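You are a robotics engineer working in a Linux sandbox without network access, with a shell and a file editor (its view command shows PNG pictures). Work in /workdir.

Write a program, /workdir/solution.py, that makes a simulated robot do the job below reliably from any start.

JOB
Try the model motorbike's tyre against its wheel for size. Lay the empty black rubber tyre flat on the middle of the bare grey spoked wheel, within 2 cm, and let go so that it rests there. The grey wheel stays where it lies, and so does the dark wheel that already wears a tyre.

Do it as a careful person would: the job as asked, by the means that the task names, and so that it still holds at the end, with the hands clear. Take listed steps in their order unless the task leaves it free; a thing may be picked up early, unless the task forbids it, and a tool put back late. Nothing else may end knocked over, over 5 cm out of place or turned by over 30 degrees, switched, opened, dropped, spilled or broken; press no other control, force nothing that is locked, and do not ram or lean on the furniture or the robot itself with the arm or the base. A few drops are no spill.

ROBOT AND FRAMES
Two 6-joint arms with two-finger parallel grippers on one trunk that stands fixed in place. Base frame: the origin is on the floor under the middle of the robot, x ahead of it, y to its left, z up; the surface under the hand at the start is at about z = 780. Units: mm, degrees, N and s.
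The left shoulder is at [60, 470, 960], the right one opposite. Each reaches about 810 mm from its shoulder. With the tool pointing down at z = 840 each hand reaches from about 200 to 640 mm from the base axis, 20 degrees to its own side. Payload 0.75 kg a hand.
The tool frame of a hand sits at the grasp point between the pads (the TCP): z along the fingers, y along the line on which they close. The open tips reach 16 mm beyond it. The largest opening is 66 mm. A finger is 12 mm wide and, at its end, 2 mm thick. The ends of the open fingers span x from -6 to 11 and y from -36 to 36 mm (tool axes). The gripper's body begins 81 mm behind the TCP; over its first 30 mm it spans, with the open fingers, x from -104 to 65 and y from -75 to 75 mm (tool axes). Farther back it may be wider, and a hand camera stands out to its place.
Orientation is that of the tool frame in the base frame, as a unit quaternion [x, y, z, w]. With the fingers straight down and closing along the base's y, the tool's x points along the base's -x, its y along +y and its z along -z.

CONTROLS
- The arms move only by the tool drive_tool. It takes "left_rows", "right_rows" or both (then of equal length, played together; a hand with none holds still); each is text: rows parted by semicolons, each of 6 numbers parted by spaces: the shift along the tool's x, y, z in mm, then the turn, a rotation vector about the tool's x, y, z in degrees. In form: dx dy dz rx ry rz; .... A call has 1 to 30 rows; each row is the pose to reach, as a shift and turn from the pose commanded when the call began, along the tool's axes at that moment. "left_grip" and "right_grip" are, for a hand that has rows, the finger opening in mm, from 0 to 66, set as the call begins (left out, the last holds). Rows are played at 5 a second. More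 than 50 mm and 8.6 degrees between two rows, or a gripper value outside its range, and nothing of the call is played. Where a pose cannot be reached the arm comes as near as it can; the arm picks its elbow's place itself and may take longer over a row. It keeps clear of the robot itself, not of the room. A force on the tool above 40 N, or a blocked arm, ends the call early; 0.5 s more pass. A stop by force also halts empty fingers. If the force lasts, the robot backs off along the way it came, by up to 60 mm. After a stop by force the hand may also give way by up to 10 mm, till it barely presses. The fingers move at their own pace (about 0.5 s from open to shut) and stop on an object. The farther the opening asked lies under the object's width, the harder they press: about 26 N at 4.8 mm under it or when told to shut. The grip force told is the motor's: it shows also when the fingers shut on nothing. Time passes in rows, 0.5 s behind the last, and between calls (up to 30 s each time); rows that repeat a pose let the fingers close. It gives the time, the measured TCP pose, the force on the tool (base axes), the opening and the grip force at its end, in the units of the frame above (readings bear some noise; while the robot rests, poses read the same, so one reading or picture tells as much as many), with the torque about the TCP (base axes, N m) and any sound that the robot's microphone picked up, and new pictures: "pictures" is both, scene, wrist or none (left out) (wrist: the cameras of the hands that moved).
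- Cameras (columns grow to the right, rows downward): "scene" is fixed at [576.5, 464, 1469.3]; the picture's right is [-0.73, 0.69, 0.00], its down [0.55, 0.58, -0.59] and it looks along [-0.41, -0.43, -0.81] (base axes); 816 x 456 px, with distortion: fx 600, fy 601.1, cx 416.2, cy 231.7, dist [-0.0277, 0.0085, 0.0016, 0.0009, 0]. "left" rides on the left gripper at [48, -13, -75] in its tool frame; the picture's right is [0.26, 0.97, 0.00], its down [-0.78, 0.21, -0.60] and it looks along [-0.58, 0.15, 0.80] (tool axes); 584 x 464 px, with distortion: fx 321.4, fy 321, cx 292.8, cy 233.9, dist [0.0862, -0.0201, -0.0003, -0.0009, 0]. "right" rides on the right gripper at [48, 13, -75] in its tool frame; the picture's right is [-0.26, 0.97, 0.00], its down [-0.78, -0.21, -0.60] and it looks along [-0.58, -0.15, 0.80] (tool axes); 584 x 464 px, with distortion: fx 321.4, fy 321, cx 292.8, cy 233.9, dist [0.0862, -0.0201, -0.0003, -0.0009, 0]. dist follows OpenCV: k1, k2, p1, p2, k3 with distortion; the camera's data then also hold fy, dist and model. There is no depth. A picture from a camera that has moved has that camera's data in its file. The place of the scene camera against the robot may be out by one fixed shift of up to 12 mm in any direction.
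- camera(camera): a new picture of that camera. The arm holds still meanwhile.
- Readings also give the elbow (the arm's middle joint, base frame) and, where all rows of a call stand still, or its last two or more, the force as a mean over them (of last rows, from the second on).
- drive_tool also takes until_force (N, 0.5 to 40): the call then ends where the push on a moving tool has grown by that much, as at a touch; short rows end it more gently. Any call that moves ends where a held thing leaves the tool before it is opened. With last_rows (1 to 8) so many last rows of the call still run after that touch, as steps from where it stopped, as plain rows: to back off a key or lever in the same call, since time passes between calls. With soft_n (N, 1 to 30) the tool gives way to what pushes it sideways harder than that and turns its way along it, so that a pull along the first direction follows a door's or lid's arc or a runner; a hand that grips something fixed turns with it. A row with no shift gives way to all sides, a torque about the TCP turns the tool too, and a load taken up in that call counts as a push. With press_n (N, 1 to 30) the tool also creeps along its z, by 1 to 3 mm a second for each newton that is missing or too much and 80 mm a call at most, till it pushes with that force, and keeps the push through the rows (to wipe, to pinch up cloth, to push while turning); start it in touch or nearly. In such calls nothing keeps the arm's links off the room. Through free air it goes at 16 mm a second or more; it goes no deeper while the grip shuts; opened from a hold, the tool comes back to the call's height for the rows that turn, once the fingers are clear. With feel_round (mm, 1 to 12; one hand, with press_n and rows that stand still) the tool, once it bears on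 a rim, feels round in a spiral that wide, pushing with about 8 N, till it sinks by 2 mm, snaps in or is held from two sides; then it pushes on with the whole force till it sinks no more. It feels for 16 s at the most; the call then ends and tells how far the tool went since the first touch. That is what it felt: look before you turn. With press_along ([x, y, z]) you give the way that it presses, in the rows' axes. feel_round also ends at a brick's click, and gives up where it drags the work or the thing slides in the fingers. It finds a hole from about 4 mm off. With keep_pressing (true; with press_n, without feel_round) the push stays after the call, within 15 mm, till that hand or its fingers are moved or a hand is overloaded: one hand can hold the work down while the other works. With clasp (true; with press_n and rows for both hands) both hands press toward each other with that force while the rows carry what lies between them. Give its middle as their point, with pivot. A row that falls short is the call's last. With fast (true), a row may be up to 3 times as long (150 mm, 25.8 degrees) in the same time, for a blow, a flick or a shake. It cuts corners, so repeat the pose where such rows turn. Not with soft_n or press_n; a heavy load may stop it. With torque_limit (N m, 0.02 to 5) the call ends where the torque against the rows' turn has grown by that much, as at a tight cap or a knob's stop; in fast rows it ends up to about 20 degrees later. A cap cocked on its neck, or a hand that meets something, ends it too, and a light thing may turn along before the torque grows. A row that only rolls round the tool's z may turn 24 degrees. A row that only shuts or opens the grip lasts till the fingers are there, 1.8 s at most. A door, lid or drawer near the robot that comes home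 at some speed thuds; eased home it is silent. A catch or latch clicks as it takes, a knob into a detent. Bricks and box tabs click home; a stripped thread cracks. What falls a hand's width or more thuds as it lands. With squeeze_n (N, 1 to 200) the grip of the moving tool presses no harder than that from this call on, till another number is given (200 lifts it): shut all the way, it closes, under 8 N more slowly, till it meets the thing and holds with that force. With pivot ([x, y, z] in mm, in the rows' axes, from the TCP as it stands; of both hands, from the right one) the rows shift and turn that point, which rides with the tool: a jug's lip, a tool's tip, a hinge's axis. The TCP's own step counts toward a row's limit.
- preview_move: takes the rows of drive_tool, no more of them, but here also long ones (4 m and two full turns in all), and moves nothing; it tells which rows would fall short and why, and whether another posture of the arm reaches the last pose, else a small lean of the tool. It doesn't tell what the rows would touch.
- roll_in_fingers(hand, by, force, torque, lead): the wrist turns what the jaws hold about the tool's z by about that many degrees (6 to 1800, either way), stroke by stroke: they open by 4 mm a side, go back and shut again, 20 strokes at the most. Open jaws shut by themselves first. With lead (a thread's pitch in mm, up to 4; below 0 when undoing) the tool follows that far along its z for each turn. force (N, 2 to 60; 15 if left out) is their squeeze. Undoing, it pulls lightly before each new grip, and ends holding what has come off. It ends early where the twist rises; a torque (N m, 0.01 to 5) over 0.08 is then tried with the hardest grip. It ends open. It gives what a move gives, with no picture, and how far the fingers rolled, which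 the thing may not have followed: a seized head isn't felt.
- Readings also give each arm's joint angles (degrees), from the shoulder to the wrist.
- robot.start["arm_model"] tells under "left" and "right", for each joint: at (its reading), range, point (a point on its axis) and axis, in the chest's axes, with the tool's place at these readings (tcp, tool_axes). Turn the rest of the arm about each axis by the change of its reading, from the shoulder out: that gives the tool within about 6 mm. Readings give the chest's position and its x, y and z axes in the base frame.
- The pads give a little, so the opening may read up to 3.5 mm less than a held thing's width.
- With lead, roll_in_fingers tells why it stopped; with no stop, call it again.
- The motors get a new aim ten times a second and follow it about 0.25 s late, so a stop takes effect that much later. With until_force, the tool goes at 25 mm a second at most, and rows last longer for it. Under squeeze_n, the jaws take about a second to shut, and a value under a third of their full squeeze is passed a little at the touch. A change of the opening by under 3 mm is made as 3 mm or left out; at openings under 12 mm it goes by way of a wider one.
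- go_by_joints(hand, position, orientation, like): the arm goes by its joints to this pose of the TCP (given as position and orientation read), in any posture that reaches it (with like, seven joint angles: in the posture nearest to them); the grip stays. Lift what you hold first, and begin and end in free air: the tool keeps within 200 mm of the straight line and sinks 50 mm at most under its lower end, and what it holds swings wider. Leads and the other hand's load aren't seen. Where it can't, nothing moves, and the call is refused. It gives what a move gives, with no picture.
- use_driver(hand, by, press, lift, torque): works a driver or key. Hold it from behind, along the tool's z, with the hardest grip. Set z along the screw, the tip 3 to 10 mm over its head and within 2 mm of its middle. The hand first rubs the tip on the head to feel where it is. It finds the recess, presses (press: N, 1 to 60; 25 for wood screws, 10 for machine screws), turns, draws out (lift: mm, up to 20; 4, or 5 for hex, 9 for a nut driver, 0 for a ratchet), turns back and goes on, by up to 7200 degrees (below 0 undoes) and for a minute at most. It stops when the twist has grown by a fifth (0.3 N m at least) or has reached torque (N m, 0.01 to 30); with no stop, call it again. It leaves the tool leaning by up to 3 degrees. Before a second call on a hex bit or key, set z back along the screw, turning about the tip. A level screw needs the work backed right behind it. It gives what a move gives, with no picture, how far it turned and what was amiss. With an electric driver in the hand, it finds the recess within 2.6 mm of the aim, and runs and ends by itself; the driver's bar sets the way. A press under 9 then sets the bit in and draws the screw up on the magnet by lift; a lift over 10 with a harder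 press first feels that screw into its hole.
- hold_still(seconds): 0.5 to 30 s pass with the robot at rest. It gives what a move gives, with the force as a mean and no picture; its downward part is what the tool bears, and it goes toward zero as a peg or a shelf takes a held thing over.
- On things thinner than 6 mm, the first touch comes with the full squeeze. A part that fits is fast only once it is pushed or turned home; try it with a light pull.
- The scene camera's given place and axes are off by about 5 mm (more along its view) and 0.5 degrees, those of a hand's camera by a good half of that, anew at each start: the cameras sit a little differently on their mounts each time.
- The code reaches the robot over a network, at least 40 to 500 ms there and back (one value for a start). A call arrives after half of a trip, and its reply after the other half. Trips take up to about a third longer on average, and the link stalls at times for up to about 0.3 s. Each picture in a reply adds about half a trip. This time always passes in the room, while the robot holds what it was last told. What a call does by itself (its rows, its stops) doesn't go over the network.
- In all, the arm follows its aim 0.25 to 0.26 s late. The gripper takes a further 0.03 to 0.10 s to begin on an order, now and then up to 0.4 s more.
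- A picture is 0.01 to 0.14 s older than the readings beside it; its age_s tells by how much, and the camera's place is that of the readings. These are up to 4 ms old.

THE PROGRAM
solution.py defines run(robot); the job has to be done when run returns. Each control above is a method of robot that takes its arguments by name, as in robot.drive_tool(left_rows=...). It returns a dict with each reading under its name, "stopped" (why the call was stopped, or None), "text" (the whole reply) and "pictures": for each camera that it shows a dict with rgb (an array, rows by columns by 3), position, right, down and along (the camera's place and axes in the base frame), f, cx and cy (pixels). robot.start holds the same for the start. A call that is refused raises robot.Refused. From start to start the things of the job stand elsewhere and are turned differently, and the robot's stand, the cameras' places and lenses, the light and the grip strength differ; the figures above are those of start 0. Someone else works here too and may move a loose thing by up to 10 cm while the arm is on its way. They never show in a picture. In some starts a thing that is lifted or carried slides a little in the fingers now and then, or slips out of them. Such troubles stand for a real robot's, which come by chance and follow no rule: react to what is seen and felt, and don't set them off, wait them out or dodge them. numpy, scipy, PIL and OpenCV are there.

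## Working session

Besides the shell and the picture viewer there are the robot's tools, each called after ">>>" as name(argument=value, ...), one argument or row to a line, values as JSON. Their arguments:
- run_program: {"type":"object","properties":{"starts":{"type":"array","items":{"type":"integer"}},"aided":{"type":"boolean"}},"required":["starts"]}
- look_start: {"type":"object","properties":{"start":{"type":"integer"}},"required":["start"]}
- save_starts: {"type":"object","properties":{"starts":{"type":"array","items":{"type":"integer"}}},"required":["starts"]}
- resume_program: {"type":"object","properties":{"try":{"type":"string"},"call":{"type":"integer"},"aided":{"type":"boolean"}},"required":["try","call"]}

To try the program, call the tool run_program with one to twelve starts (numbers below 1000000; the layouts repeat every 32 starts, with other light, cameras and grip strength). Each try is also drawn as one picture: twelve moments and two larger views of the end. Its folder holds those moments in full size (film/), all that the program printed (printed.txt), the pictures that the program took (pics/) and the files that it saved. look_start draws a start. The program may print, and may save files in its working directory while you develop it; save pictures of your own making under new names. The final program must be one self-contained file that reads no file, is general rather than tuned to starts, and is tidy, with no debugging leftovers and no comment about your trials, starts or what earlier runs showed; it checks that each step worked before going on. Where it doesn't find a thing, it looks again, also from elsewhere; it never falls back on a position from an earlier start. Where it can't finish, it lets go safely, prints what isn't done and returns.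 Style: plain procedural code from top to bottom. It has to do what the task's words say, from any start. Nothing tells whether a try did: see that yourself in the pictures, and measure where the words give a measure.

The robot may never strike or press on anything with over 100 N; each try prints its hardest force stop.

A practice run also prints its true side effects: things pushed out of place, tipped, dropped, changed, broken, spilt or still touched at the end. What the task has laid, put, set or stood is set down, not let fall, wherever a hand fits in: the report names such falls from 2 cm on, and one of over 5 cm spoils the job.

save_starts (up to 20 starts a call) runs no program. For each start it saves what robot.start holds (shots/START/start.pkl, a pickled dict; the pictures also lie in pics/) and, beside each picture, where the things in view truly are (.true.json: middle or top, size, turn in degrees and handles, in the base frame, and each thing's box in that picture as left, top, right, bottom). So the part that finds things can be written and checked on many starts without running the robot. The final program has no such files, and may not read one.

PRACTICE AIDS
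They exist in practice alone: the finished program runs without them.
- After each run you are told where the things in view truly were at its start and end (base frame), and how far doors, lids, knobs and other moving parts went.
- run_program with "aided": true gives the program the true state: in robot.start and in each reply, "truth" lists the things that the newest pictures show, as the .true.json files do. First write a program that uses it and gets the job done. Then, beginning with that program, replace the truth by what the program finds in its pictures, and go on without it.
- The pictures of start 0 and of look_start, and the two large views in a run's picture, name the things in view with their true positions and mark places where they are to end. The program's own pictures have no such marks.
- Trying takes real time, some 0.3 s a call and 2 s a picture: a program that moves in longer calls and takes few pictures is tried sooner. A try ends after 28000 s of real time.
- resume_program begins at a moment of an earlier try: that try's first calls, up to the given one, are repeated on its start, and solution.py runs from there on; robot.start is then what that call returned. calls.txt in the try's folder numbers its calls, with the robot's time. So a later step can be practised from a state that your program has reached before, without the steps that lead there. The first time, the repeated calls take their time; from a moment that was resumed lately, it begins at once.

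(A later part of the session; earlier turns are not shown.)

View /workdir/pics/w.png

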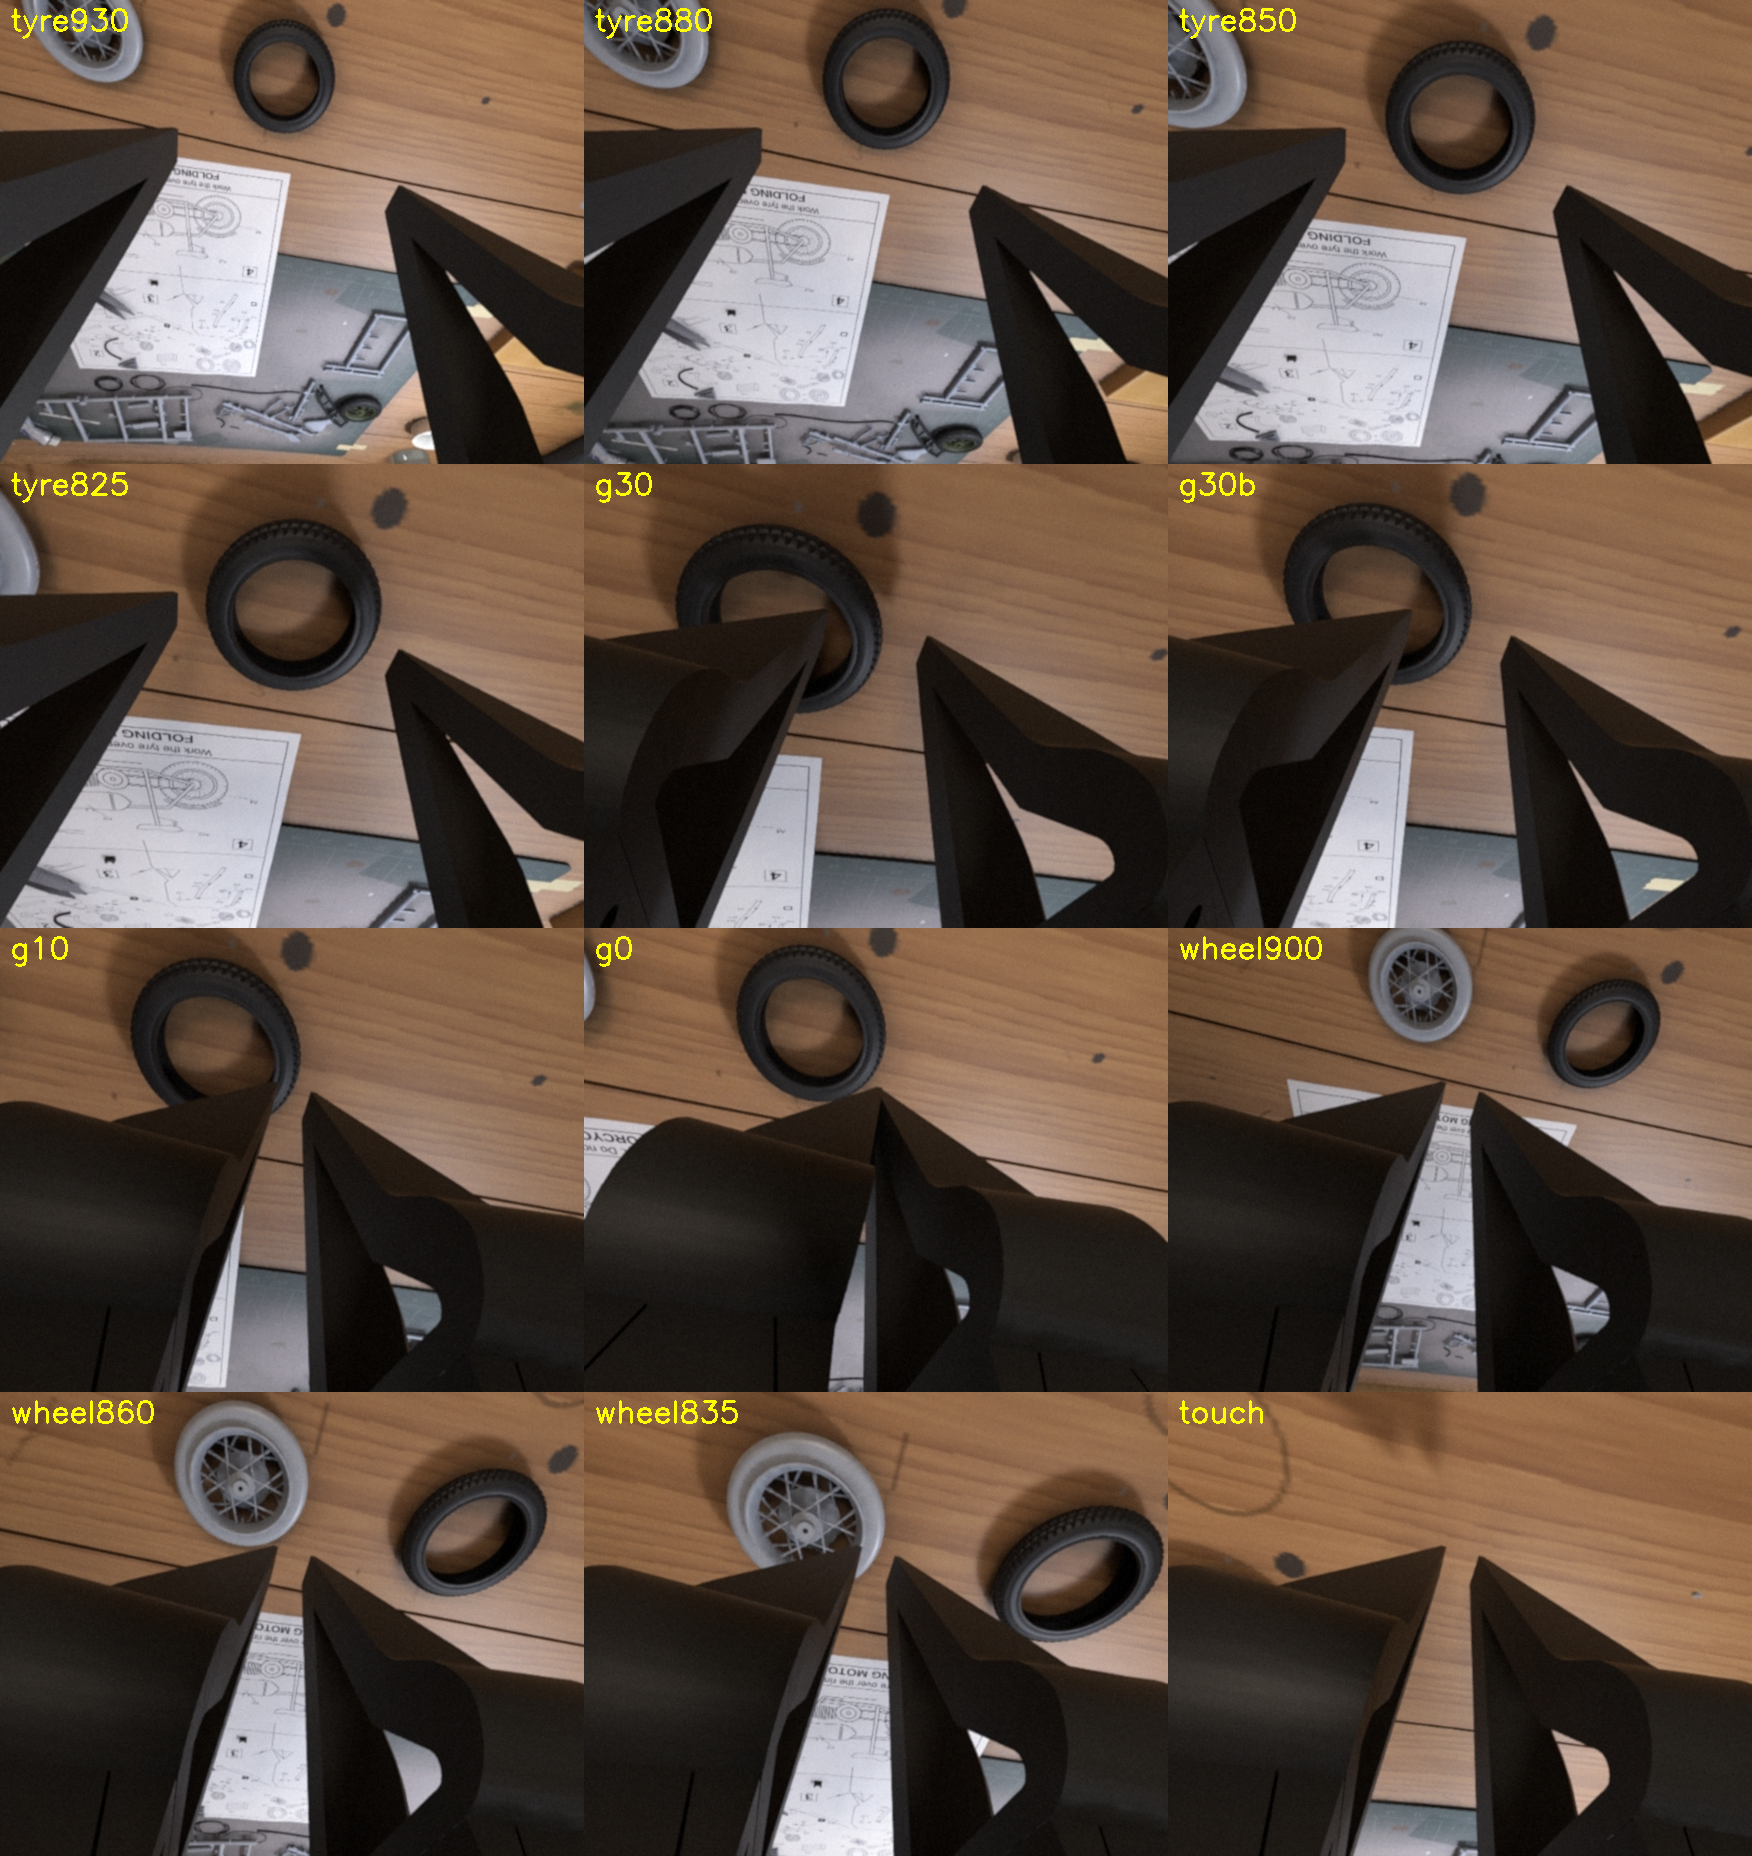

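```bash
mkdir -p /workdir/dev; cd /workdir/dev; cat > fit0.py <<'E'
import numpy as np, cv2, pickle, json
from scipy.optimize import least_squares
from scipy import ndimage as ndi
from scipy.spatial.transform import Rotation as Rot
def axes(p): return np.array([p['right'],p['down'],p['along']],float)
def project(p,X):
    c=(X-p['position'])@axes(p).T
    x,y=c[...,0]/c[...,2],c[...,1]/c[...,2]
    k1,k2,p1,p2,k3=p['dist']; r2=x*x+y*y; g=1+r2*(k1+r2*(k2+r2*k3))
    return np.stack([p['f']*(x*g+2*p1*x*y+p2*(r2+2*x*x))+p['cx'],p['fy']*(y*g+p1*(r2+2*y*y)+2*p2*x*y)+p['cy']],-1)
PHI=np.linspace(0,2*np.pi,90,endpoint=False)
def outline(p,x,prof):
    c=x[:3]; R=Rot.from_rotvec([x[3],x[4],0]).as_matrix()
    rad=np.c_[np.cos(PHI),np.sin(PHI),0*PHI]@R.T; ax=R[:,2]
    P=[];N=[]
    for (r,h,a,s) in prof:
        core=c+r*rad; q=core
        for _ in range(2):
            v=p['position']-q; vr=(v*rad).sum(1); vz=v@ax
            n=s*(vz[:,None]*rad-vr[:,None]*ax)/np.hypot(vr,vz)[:,None]
            q=core+h*np.tanh(20*(n@ax))[:,None]*ax+a*n
        u=project(p,q); t=project(p,q+0.1*np.cross(ax,rad))-u; m=np.c_[t[:,1],-t[:,0]]
        m*=np.sign(((project(p,q+0.1*n)-u)*m).sum(1))[:,None]; m/=np.linalg.norm(m,axis=1)[:,None]
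        P.append(u);N.append(m)
    return np.vstack(P),np.vstack(N)
def edges(p,u,n,L,kind):
    im=p['rgb'].astype(np.float32)
    s=np.arange(-L-4,L+4.01,0.5)
    pts=(u[:,None]+s[None,:,None]*n[:,None]).astype(np.float32)
    v=cv2.remap(im,pts[...,0],pts[...,1],cv2.INTER_LINEAR,borderValue=(np.nan,)*3)
    f=v[...,0]-v[...,2]
    if kind=='tyre': f=v[...,0]
    g=ndi.gaussian_filter1d(f,2,axis=1,order=1)
    ch=ndi.uniform_filter1d(np.nan_to_num((v[...,0]-v[...,2])/(v.sum(-1)+10)),3,axis=1)
    ok=(np.roll(ch,-6,1)>0.13)&(np.roll(ch,6,1)<0.09)
    g=np.nan_to_num(g); gg=g*ok; gg[:,:8]=0; gg[:,-8:]=0
    i=gg.argmax(1).clip(1,len(s)-2); k=np.arange(len(u))
    a,b,c=g[k,i-1],g[k,i],g[k,i+1]
    d=s[i]+0.5*np.clip(0.5*(a-c)/(a-2*b+c-1e-9),-1,1)
    return u+d[:,None]*n, gg[k,i]>1.5
def fit(p,x,prof,kind,Ls=(30,15,6,3),tilt=True):
    x=np.array(x,float)
    for L in Ls:
        u,n=outline(p,x,prof); e,ok=edges(p,u,n,L,kind)
        def res(y):
            u,n=outline(p,y,prof); return np.r_[((e-u)*n).sum(1)[ok],y[3:]*(3 if tilt and L<10 else 1000)]
        s=least_squares(res,x,loss='soft_l1' if L>10 else 'cauchy',f_scale=max(.5,L/6),x_scale=[1,1,1,.02,.02]); x=s.x
    return x,e,ok,s.fun[:-2]
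E
cat > a1.py <<'E'
from fit0 import *
L=pickle.load(open('../runs/002_start0/log.pkl','rb'))
TY=[(24.7,0,6.5,1),(22.5,4.5,1,-1)]; WH=[(22.5,0,5.5,1)]
ims=[]
for tag,r in L[1:]:
    if 'left' not in r['pictures']: continue
    p=r['pictures']['left']; im=p['rgb'][:,:,::-1].copy()
    for kind,prof,c in (('tyre',TY,[440,250,786.5]),('wheel',WH,[438,141,786])):
        u=project(p,np.array(c,float))
        if not(0<u[0]<584 and 0<u[1]<464): continue
        for q in outline(p,np.r_[c,0,0],prof)[0]: cv2.circle(im,tuple(np.round(q).astype(int)),1,(255,0,0),-1)
        x,e,ok,f=fit(p,np.r_[c,0,0],prof[:1],kind,(30,15))
        x,e,ok,f=fit(p,x,prof,kind,(8,4,3))
        print(tag,kind,np.round(x[:3]-c,1),np.round(np.degrees(x[3:]),1),ok.sum(),np.round(np.median(abs(f)),2))
        for q in outline(p,x,prof)[0]: cv2.circle(im,tuple(np.round(q).astype(int)),1,(0,255,0),-1)
        for q in e[ok]: im[int(round(q[1])),int(round(q[0]))]=(0,0,255)
    ims.append(im[:290])
cv2.imwrite('../pics/w.png',np.vstack([np.hstack(ims[i:i+3]) for i in range(0,len(ims),3)]))
E
python3 a1.py
```

```text
tyre930 tyre [-6.9 -2.5  0. ] [-1.4  2.1] 177 0.14
tyre930 wheel [-4.6 -2.   6.9] [0.2 2.5] 55 0.1
tyre880 tyre [-5.7 -1.8  0.7] [-1.1  2.3] 164 0.21
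tyre880 wheel [-1.  -4.1  0.8] [-2.2  1.1] 42 0.07
tyre850 tyre [-4.5 -1.   0.9] [-0.8  2.4] 161 0.26
tyre825 tyre [-3.4 -0.5  1.4] [-0.6  2.6] 142 0.29
g30 tyre [-1.9 -1.   1.4] [-0.3  2.2] 100 0.25
g30b tyre [-2.2 -1.   1.3] [-0.   2.4] 121 0.24
g10 tyre [-2.9 -1.3  1.2] [-0.3  3.1] 118 0.25
g0 tyre [-3.7 -1.9  1. ] [-0.7  2.6] 161 0.27
wheel900 tyre [-9.1 -0.3 -0.5] [-2.   3.3] 107 0.28
wheel900 wheel [-6.9 -1.1  5.2] [1.5 1.7] 76 0.12
wheel860 tyre [-7.2  0.3  0.1] [-1.3  3.5] 72 0.31
wheel860 wheel [-4.7 -0.6  4.5] [0.5 1.4] 90 0.12
wheel835 tyre [-6.1  1.1 -0. ] [-0.5  2.9] 61 0.54
wheel835 wheel [-3.5  0.   4.1] [0.1 2.3] 70 0.13
touch tyre [0. 0. 0.] [0. 0.] 0 nan
numpy/_core/fromnumeric.py:3860: RuntimeWarning: Mean of empty slice.
  return _methods._mean(a, axis=axis, dtype=dtype,
numpy/_core/_methods.py:144: RuntimeWarning: invalid value encountered in scalar divide
  ret = ret.dtype.type(ret / rcount)
```

View /workdir/pics/w.png

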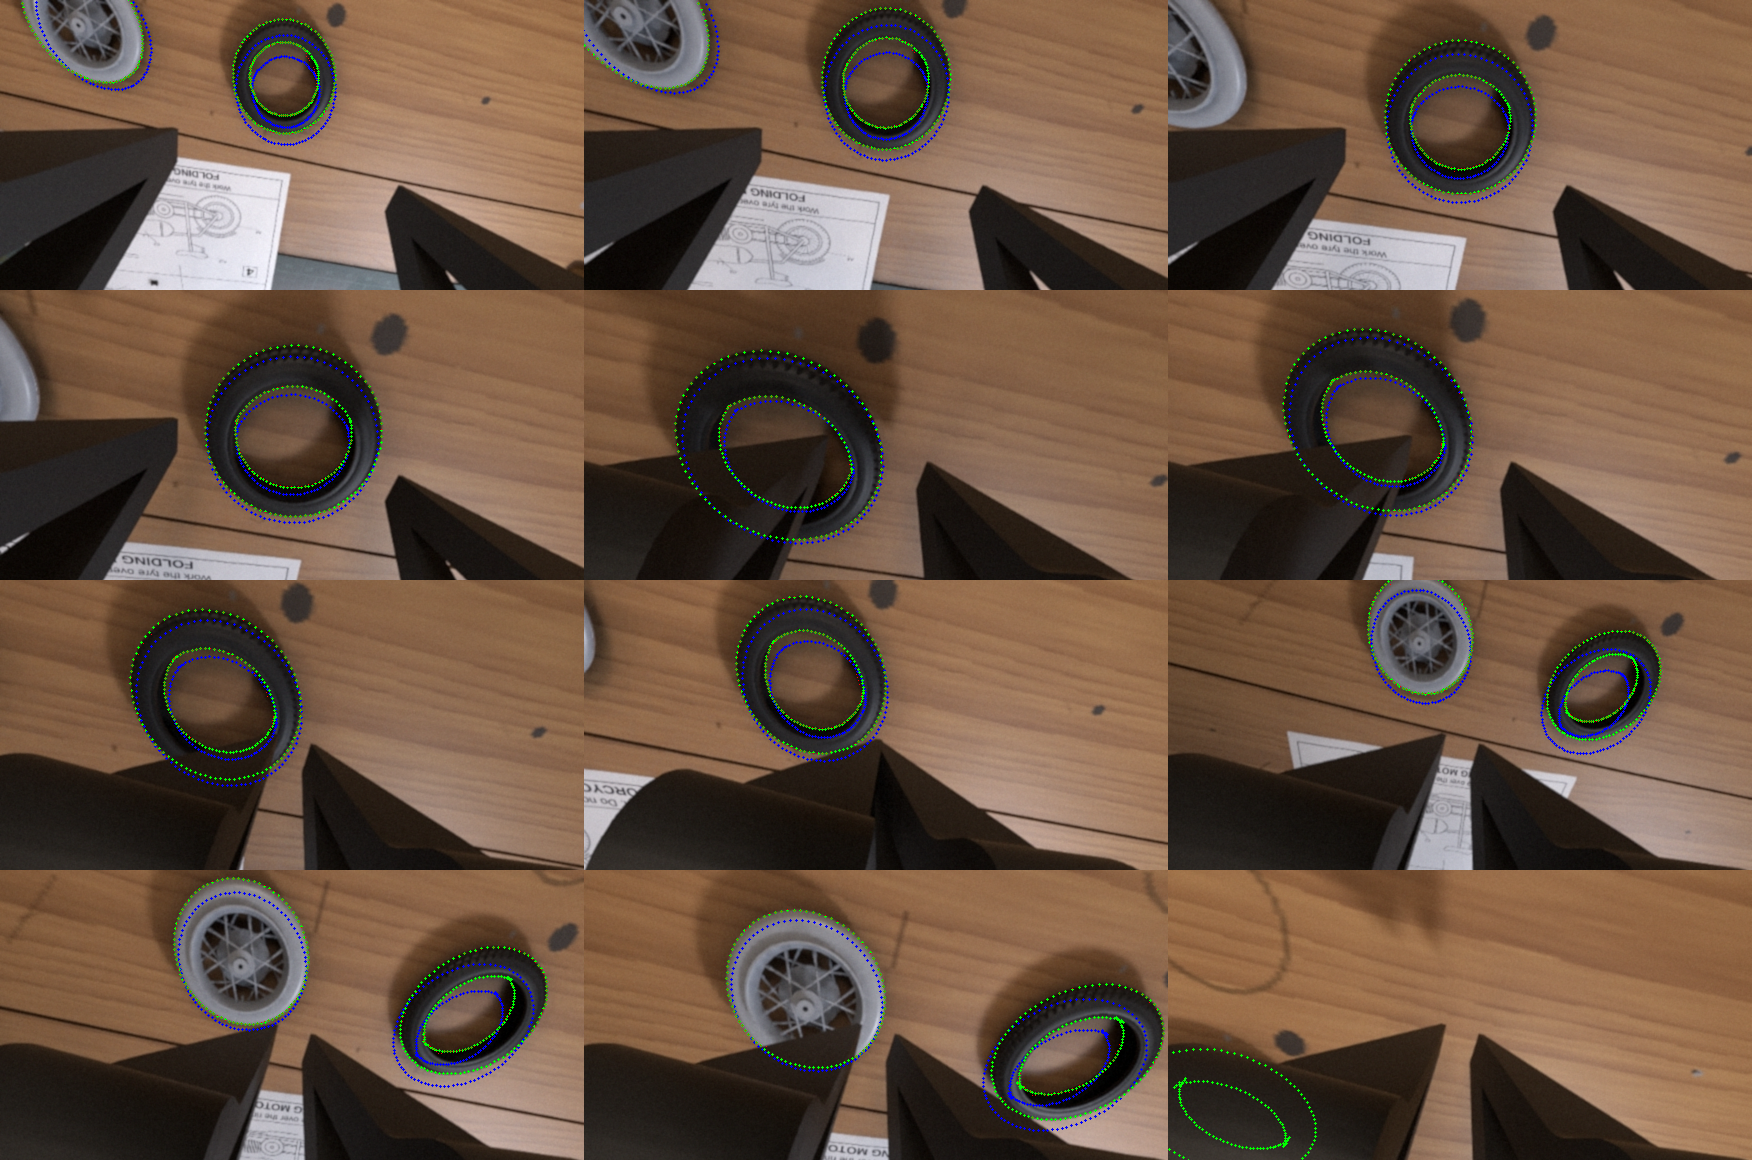

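```bash
cd /workdir/dev; cat > a2.py <<'E'
from fit0 import *
ims=[]
for s in range(20):
    d=pickle.load(open(f'../shots/{s}/start.pkl','rb'))
    p=d['pictures']['left']; t=np.array(d['left_position']); R=Rot.from_quat(d['left_orientation'])
    print(s,np.round(R.inv().apply(p['position']-t),1),np.round(R.inv().apply(p['along']),2),np.round(R.inv().apply(p['right']),2),p['f'],p['cx'],p['cy'],p['rgb'].shape,p['dist'],p['model'],d['pictures']['scene']['model'],d['pictures']['scene']['dist'][:2],d['left_orientation'])
    im=p['rgb'][:,:,::-1].copy()
    for y in (-33,33):
        for x in (-6,6):
            q=project(p,t+R.apply([x,y,16])); cv2.circle(im,tuple(np.round(q).astype(int)),2,(0,255,0),-1)
    cv2.putText(im,str(s),(10,30),0,1,(0,255,255),2)
    ims.append(cv2.resize(im,(400,318),interpolation=cv2.INTER_AREA))
cv2.imwrite('../pics/w.png',np.vstack([np.hstack(ims[i:i+4]) for i in range(0,len(ims),4)]))
E
python3 a2.py
```

```text
0 [ 48.9 -11.7 -74.7] [-0.58  0.15  0.8 ] [0.26 0.97 0.  ] 321.4 292.8 233.9 (464, 584, 3) [ 0.0862 -0.0201 -0.0003 -0.0009  0.    ] radial radial [-0.0277  0.0085] [0.001, 1.0, 0.003, -0.005]
1 [ 50.8 -13.2 -73.8] [-0.58  0.15  0.8 ] [0.26 0.97 0.  ] 321.4 292.8 233.9 (464, 584, 3) [ 0.0862 -0.0201 -0.0003 -0.0009  0.    ] radial radial [-0.0277  0.0085] [0.001, 1.0, 0.0, -0.005]
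2 [ 48.5 -12.2 -74.7] [-0.58  0.15  0.8 ] [0.26 0.97 0.  ] 321.4 292.8 233.9 (464, 584, 3) [ 0.0862 -0.0201 -0.0003 -0.0009  0.    ] radial radial [-0.0277  0.0085] [0.0, 1.0, 0.001, -0.003]
3 [ 48.4 -13.9 -75. ] [-0.58  0.15  0.8 ] [0.26 0.97 0.  ] 321.4 292.8 233.9 (464, 584, 3) [ 0.0862 -0.0201 -0.0003 -0.0009  0.    ] radial radial [-0.0277  0.0085] [0.001, 1.0, 0.002, -0.004]
4 [ 48.5 -13.4 -75. ] [-0.58  0.15  0.8 ] [0.26 0.97 0.  ] 321.4 292.8 233.9 (464, 584, 3) [ 0.0862 -0.0201 -0.0003 -0.0009  0.    ] radial radial [-0.0277  0.0085] [0.001, 1.0, 0.002, -0.004]
5 [ 48.8 -12.2 -75. ] [-0.58  0.15  0.8 ] [0.26 0.97 0.  ] 321.4 292.8 233.9 (464, 584, 3) [ 0.0862 -0.0201 -0.0003 -0.0009  0.    ] radial radial [-0.0277  0.0085] [0.0, 1.0, 0.002, -0.005]
6 [ 48.7 -13.2 -74.8] [-0.58  0.15  0.8 ] [ 0.26  0.97 -0.  ] 321.4 292.8 233.9 (464, 584, 3) [ 0.0862 -0.0201 -0.0003 -0.0009  0.    ] radial radial [-0.0277  0.0085] [0.0, 1.0, 0.001, -0.005]
7 [ 49.1 -13.  -74.6] [-0.58  0.15  0.8 ] [0.25 0.97 0.  ] 321.4 292.8 233.9 (464, 584, 3) [ 0.0862 -0.0201 -0.0003 -0.0009  0.    ] radial radial [-0.0277  0.0085] [0.001, 1.0, 0.002, -0.006]
8 [ 47.6 -12.9 -74.6] [-0.58  0.15  0.8 ] [ 0.26  0.97 -0.  ] 321.4 292.8 233.9 (464, 584, 3) [ 0.0862 -0.0201 -0.0003 -0.0009  0.    ] radial radial [-0.0277  0.0085] [0.001, 1.0, 0.0, -0.002]
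9 [ 49.  -13.  -74.7] [-0.58  0.15  0.8 ] [0.26 0.97 0.  ] 321.4 292.8 233.9 (464, 584, 3) [ 0.0862 -0.0201 -0.0003 -0.0009  0.    ] radial radial [-0.0277  0.0085] [0.001, 1.0, 0.001, -0.004]
10 [ 48.5 -13.1 -74.8] [-0.58  0.15  0.8 ] [0.26 0.97 0.  ] 321.4 292.8 233.9 (464, 584, 3) [ 0.0862 -0.0201 -0.0003 -0.0009  0.    ] radial radial [-0.0277  0.0085] [0.002, 1.0, 0.004, -0.004]
11 [ 49.3 -12.3 -74.6] [-0.58  0.15  0.8 ] [0.26 0.97 0.  ] 321.4 292.8 233.9 (464, 584, 3) [ 0.0862 -0.0201 -0.0003 -0.0009  0.    ] radial radial [-0.0277  0.0085] [0.001, 1.0, 0.003, -0.004]
12 [ 48.9 -13.5 -74.5] [-0.58  0.15  0.8 ] [ 0.25  0.97 -0.  ] 321.4 292.8 233.9 (464, 584, 3) [ 0.0862 -0.0201 -0.0003 -0.0009  0.    ] radial radial [-0.0277  0.0085] [0.0, 1.0, 0.002, -0.005]
13 [ 48.3 -11.7 -75.1] [-0.58  0.15  0.8 ] [ 0.26  0.97 -0.  ] 321.4 292.8 233.9 (464, 584, 3) [ 0.0862 -0.0201 -0.0003 -0.0009  0.    ] radial radial [-0.0277  0.0085] [0.0, 1.0, 0.002, -0.004]
14 [ 48.5 -13.4 -74.8] [-0.58  0.15  0.8 ] [ 0.25  0.97 -0.  ] 321.4 292.8 233.9 (464, 584, 3) [ 0.0862 -0.0201 -0.0003 -0.0009  0.    ] radial radial [-0.0277  0.0085] [0.0, 1.0, 0.003, -0.004]
15 [ 47.1 -13.1 -75. ] [-0.58  0.15  0.8 ] [0.26 0.97 0.  ] 321.4 292.8 233.9 (464, 584, 3) [ 0.0862 -0.0201 -0.0003 -0.0009  0.    ] radial radial [-0.0277  0.0085] [0.001, 1.0, 0.002, -0.004]
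16 [ 48.2 -13.3 -74.7] [-0.58  0.15  0.8 ] [0.25 0.97 0.  ] 321.4 292.8 233.9 (464, 584, 3) [ 0.0862 -0.0201 -0.0003 -0.0009  0.    ] radial radial [-0.0277  0.0085] [0.0, 1.0, 0.0, -0.003]
17 [ 49.1 -12.7 -74.9] [-0.58  0.16  0.8 ] [ 0.26  0.97 -0.  ] 321.4 292.8 233.9 (464, 584, 3) [ 0.0862 -0.0201 -0.0003 -0.0009  0.    ] radial radial [-0.0277  0.0085] [0.001, 1.0, 0.0, -0.005]
18 [ 47.6 -13.4 -75.4] [-0.58  0.15  0.8 ] [ 0.26  0.97 -0.  ] 321.4 292.8 233.9 (464, 584, 3) [ 0.0862 -0.0201 -0.0003 -0.0009  0.    ] radial radial [-0.0277  0.0085] [0.001, 1.0, 0.002, -0.003]
19 [ 48.2 -12.  -75.1] [-0.58  0.15  0.8 ] [0.26 0.97 0.  ] 321.4 292.8 233.9 (464, 584, 3) [ 0.0862 -0.0201 -0.0003 -0.0009  0.    ] radial radial [-0.0277  0.0085] [0.001, 1.0, 0.002, -0.005]
```

View /workdir/pics/w.png

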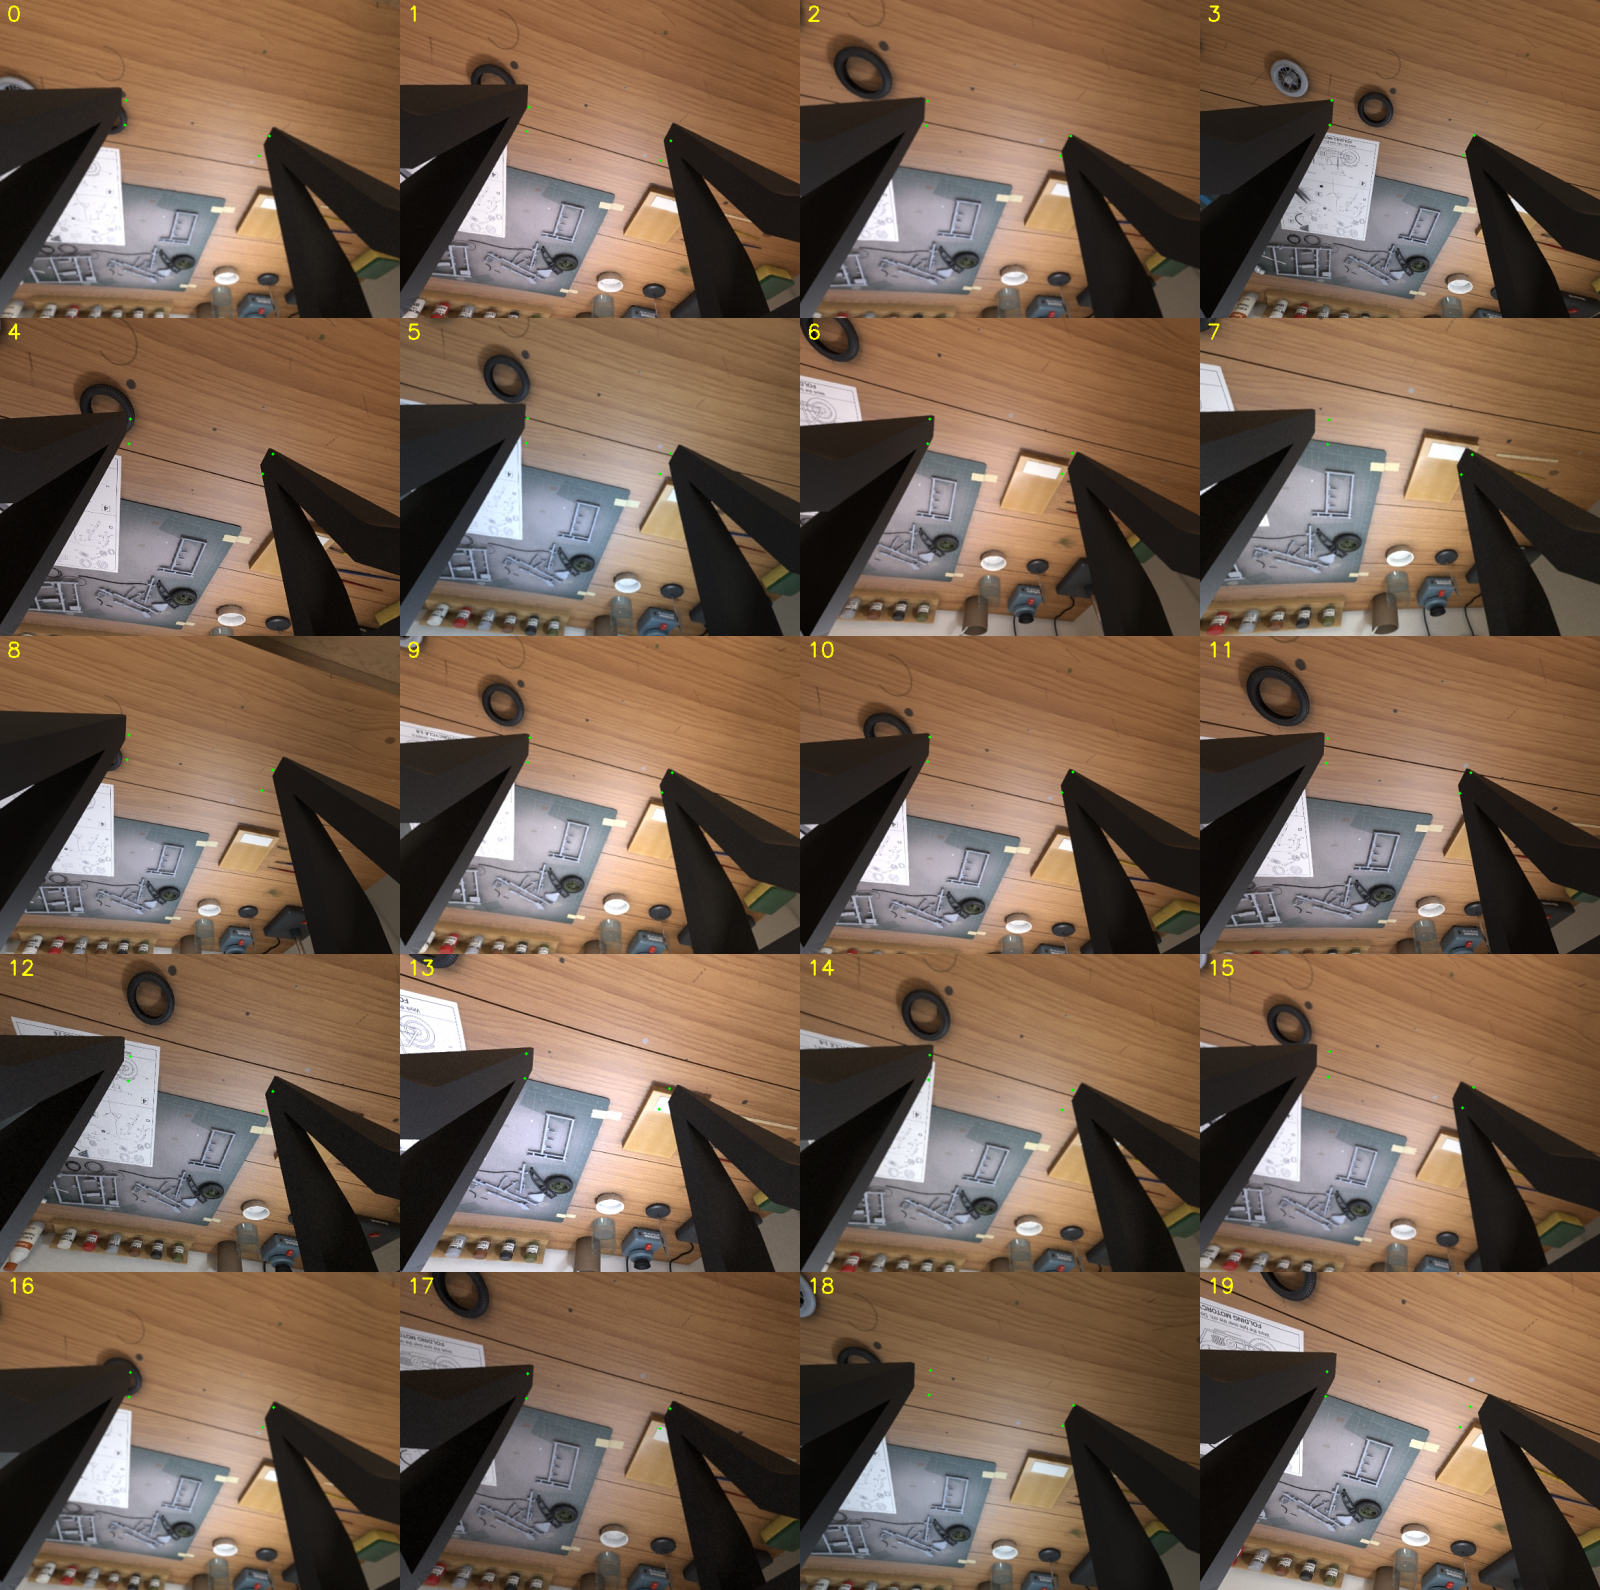

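```bash
cd /workdir/dev; cat > a3.py <<'E'
from fit0 import *
ims=[]
for s,cam in ((2,'left'),(3,'left'),(11,'left'),(0,'right')):
    d=pickle.load(open(f'../shots/{s}/start.pkl','rb'))
    im=d['pictures'][cam]['rgb'][:,:,::-1]
    im=((im/255.)**0.6*255).astype(np.uint8)
    ims.append(cv2.resize(im[110:270,90:500],None,fx=2.5,fy=2.5,interpolation=cv2.INTER_CUBIC))
cv2.imwrite('../pics/w.png',np.vstack(ims))
E
python3 a3.py
```

```text
(no output)
```

View /workdir/pics/w.png

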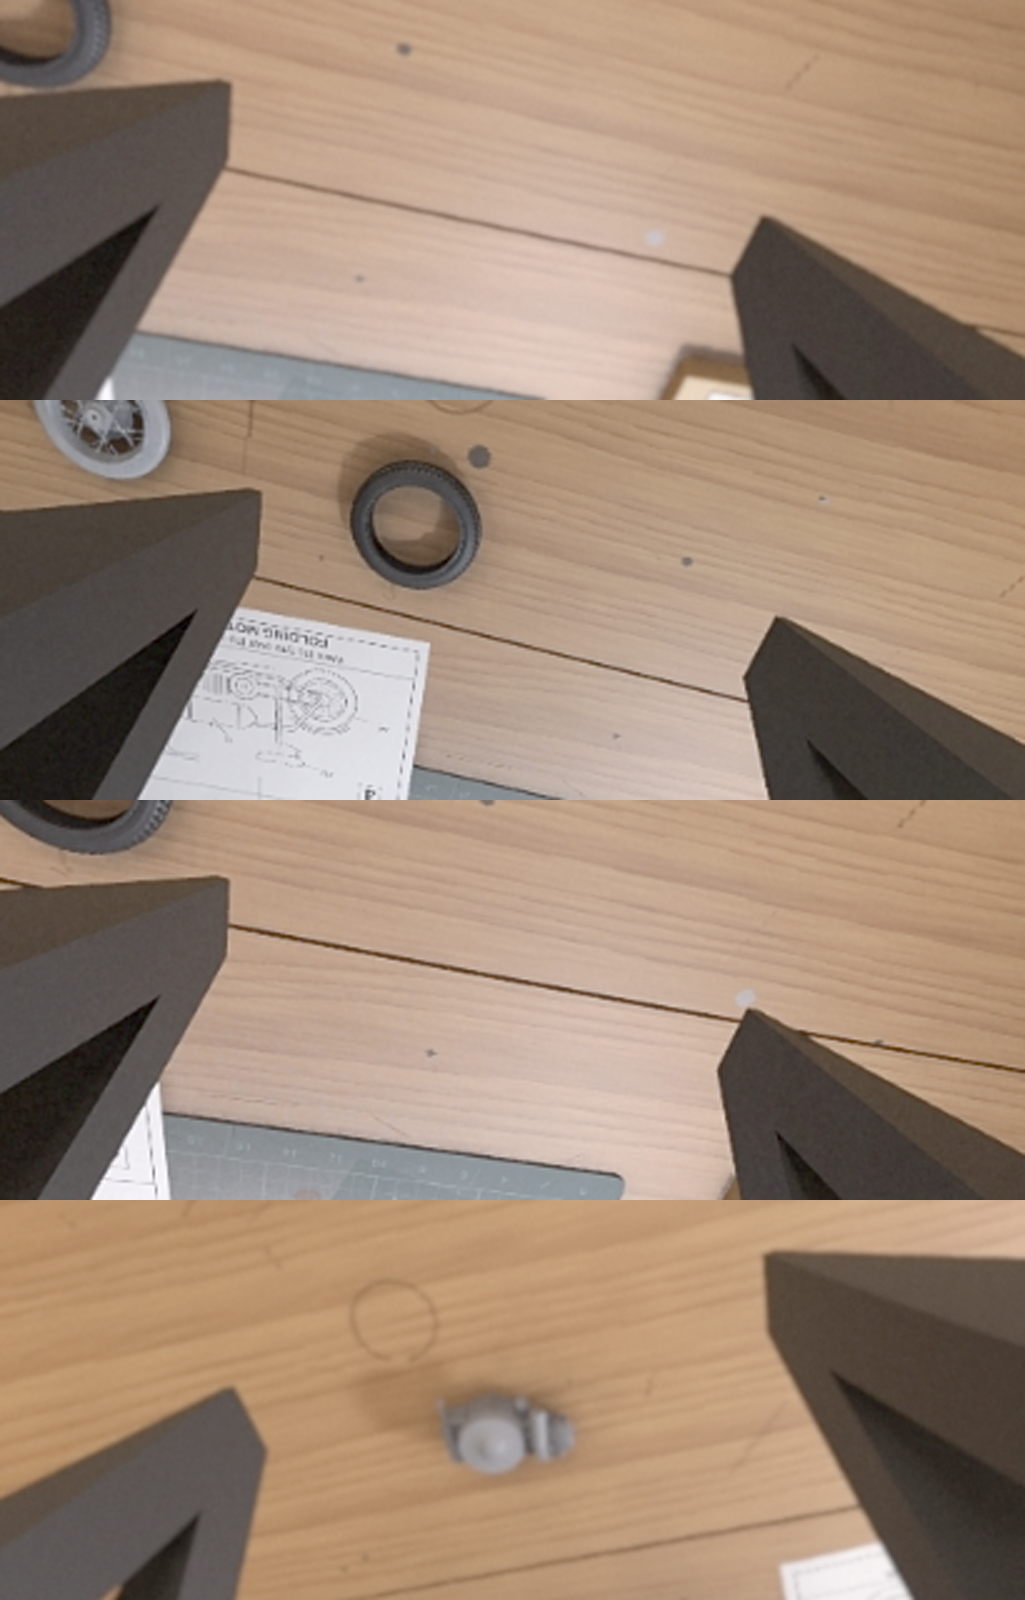

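```bash
cd /workdir/dev; cat > a4.py <<'E'
from fit0 import *
def toolcam(d,h):
    p=dict(d['pictures'][h]); t=np.array(d[h+'_position']); R=Rot.from_quat(d[h+'_orientation']).inv()
    p['position']=R.apply(p['position']-t)
    for k in('right','down','along'): p[k]=R.apply(p[k])
    p['gap']=d[h+'_finger_gap']
    return p
def fout(p,sh,m):
    xf,xn,t,ax,ay,bx,by=m
    segs=[((xf,0,16),(ax,ay,-4),np.linspace(.08,1,12)),((xf,0,16),(xn,0,16),np.linspace(.15,.85,12)),((xn,t,16),(bx,by,-4),np.linspace(.08,1,12))]
    U=[];N=[]
    for s in(-1,1):
        f=lambda X: project(p,(np.array(X)+[0,p['gap']/2,0])*[1,s,1]+sh)
        inside=f([2,2,0.])
        for a,b,ts in segs:
            a=np.array(a,float);b=np.array(b,float)
            u=f(a+ts[:,None]*(b-a)); d=u[-1]-u[0]; n=np.array([d[1],-d[0]])/np.hypot(*d)
            if n@(u[0]-inside)<0:n=-n
            U.append(u);N.append(np.tile(n,(len(u),1)))
    return np.vstack(U),np.vstack(N)
def fedges(p,u,n,L):
    im=p['rgb'].astype(np.float32).mean(2)
    s=np.arange(-L-4,L+4.01,0.5)
    pts=(u[:,None]+s[None,:,None]*n[:,None]).astype(np.float32)
    v=cv2.remap(im,pts[...,0],pts[...,1],cv2.INTER_LINEAR,borderMode=cv2.BORDER_REPLICATE)
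    g=ndi.gaussian_filter1d(v,2,axis=1,order=1)
    gg=g*(np.roll(v,6,1)<70); gg[:,:8]=0; gg[:,-8:]=0
    i=gg.argmax(1).clip(1,len(s)-2); k=np.arange(len(u))
    a,b,c=g[k,i-1],g[k,i],g[k,i+1]
    d=s[i]+0.5*np.clip(0.5*(a-c)/(a-2*b+c-1e-9),-1,1)
    return u+d[:,None]*n, gg[k,i]>2
P=[toolcam(pickle.load(open(f'../shots/{s}/start.pkl','rb')),h) for s in range(20) for h in('left','right')]
m=np.array([-6,6,2,-10,0,12,12.]); S=np.zeros((len(P),3))
for it,L in enumerate((35,20,12,8,4,3)):
    E=[]
    for i,p in enumerate(P):
        u,n=fout(p,S[i],m); e,ok=fedges(p,u,n,L); E.append((e,ok))
        def r1(sh):
            u,n=fout(p,sh,m); return ((e-u)*n).sum(1)[ok]
        S[i]=least_squares(r1,S[i],loss='soft_l1').x
    def res(z):
        out=[]
        for i,p in enumerate(P):
            u,n=fout(p,z[7+3*i:10+3*i],z[:7]); e,ok=E[i]; out.append(((e-u)*n).sum(1)[ok])
        return np.r_[np.concatenate(out),z[7:]*0.1,(z[0]+z[1])*30]
    if it>0:
        s=least_squares(res,np.r_[m,S.ravel()],loss='soft_l1',f_scale=.5,max_nfev=8); m=s.x[:7];S=s.x[7:].reshape(-1,3)
        print(np.round(m,2),np.median(abs(s.fun)))
for i,p in enumerate(P):
    u,n=fout(p,S[i],m); e,ok=fedges(p,u,n,3); r=((e-u)*n).sum(1)
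    print(i//2,'LR'[i%2],np.round(S[i],1),(ok&(abs(r)<1)).sum(),np.round(np.median(abs(r[ok])),2),end=' | ' if i%2==0 else '\n')
print(S.mean(0),S.std(0),S[::2].mean(0),S[1::2].mean(0))
E
time python3 a4.py
```

```text
[ -3.83   6.75   2.38 -10.26   1.67  10.51  11.53] 0.39205766788972074
[ -4.82   4.7    3.61 -12.15   2.1    8.98  11.36] 0.16766032959163557
[ -4.78   4.79   3.34 -12.16   2.09   9.    11.3 ] 0.16822798198045263
[ -4.88   4.88   2.58 -12.18   2.04   8.91  11.15] 0.16846818236307812
[ -4.87   4.87   2.6  -12.17   2.03   8.92  11.11] 0.16693498883162175
0 L [ 6.2 -1.4 -1.6] 65 0.16 | 0 R [4.8 0.7 1.9] 72 0.12
1 L [ 8.2 -1.6  4.2] 68 0.09 | 1 R [ 3.7 -1.   0.7] 62 0.4
2 L [ 1.8 -0.9 -0.3] 72 0.16 | 2 R [ 6.9  2.2 -1.5] 72 0.2
3 L [0.6 0.7 1.4] 70 0.4 | 3 R [ 3.6 -2.8 -0.7] 69 0.29
4 L [ 2.  -1.9  2.9] 59 0.27 | 4 R [ 7.7  1.4 -0.5] 71 0.14
5 L [ 7.6 -0.3 -3.2] 71 0.18 | 5 R [ 4.9 -0.3  2. ] 72 0.11
6 L [2.2 1.8 0.6] 72 0.16 | 6 R [ 7.7  0.7 -2.6] 72 0.1
7 L [ 4.4 -5.2 -1.5] 71 0.14 | 7 R [ 3.8 -0.1  2. ] 72 0.11
8 L [ 9.6 -0.6 -3.2] 69 0.16 | 8 R [ 2.8 -1.8  0.5] 71 0.22
9 L [ 0.6 -0.9  4.1] 72 0.26 | 9 R [ 1.  -1.9  3.9] 72 0.07
10 L [ 0.7 -0.7  3.1] 68 0.07 | 10 R [ 4.6 -0.4 -0.3] 70 0.25
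11 L [ 1.8 -1.9  2.2] 68 0.13 | 11 R [ 5.4 -0.7 -2.6] 71 0.23
12 L [ 8.2 -2.7  0.4] 72 0.08 | 12 R [ 8.3 -0.  -2.7] 69 0.18
13 L [3.7 2.7 0.6] 68 0.24 | 13 R [ 3.1 -0.1 -0. ] 72 0.19
14 L [ 5.9  1.4 -1.1] 71 0.08 | 14 R [ 9.8  2.8 -5.1] 72 0.15
15 L [ 0.9 -5.9  2.8] 66 0.14 | 15 R [1.3 0.  2.3] 71 0.32
16 L [-0.4  3.1  9.2] 39 0.52 | 16 R [ 0.4 -0.5  1.9] 72 0.09
17 L [3.2 1.3 4.2] 72 0.09 | 17 R [ 8.9  5.8 -2.7] 71 0.22
18 L [ 5.4 -4.2 -8. ] 60 0.49 | 18 R [ 7.  -1.1 -2.4] 72 0.19
19 L [10.   3.7 -1.9] 65 0.31 | 19 R [-0.6  0.5  4.9] 71 0.08
[ 4.44349496 -0.25494817  0.35377976] [3.06633119 2.25781093 3.10012724] [ 4.12190737 -0.67174998  0.75136104] [ 4.76508255  0.16185364 -0.04380152]
real	0m40.081s
user	0m42.925s
sys	0m0.140s
```

```bash
cd /workdir; cat > solution.py <<'E'
import pickle, numpy as np
from scipy.spatial.transform import Rotation as Rot
DOWN=Rot.from_quat([0,1,0,0])
def run(robot):
    r=robot.start; LOG=[]
    cp=np.array(r['left_position'],float); cR=Rot.from_quat(r['left_orientation'])
    rng=np.random.default_rng(1)
    LOG.append((cp.copy(),cR.as_quat(),{k:v for k,v in r.items() if k!='pictures'}))
    for base,yaw in (([440,230,870],0),([340,30,870],-40),([430,60,870],-40)):
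        for i in range(16):
            t=np.array(base)+rng.uniform(-1,1,3)*[25,25,25]
            if i>11: t=cp+rng.uniform(-1,1,3)*6
            R1=Rot.from_euler('z',yaw,degrees=True)*Rot.from_rotvec(rng.uniform(-1,1,3)*(4 if i<=11 else 0),degrees=True)*DOWN
            d=cR.inv().apply(t-cp); w=(cR.inv()*R1).as_rotvec(degrees=True)
            n=int(max(2,np.ceil(np.linalg.norm(d)/20),np.ceil(np.linalg.norm(w)/7)))
            rows=[np.r_[d,w]*min(1,(k+1)/n) for k in range(n+1)]
            r=robot.drive_tool(left_rows='; '.join(' '.join('%.3f'%v for v in x) for x in rows))
            cp,cR=t,R1
            LOG.append((cp.copy(),cR.as_quat(),r))
            if i%5==4:
                r=robot.hold_still(seconds=3)
                LOG.append((cp.copy(),cR.as_quat(),r))
    for y in (0,-30,-60,-90,-120,-150):
        t=np.array([440,y,820.]); R1=Rot.from_euler('z',-40,degrees=True)*DOWN
        d=cR.inv().apply(t-cp); w=(cR.inv()*R1).as_rotvec(degrees=True)
        print(y,np.hypot(380,470-y),robot.preview_move(left_rows=' '.join('%.3f'%v for v in np.r_[d,w])))
    pickle.dump(LOG,open('log.pkl','wb'))
E
```

```text
(no output)
```

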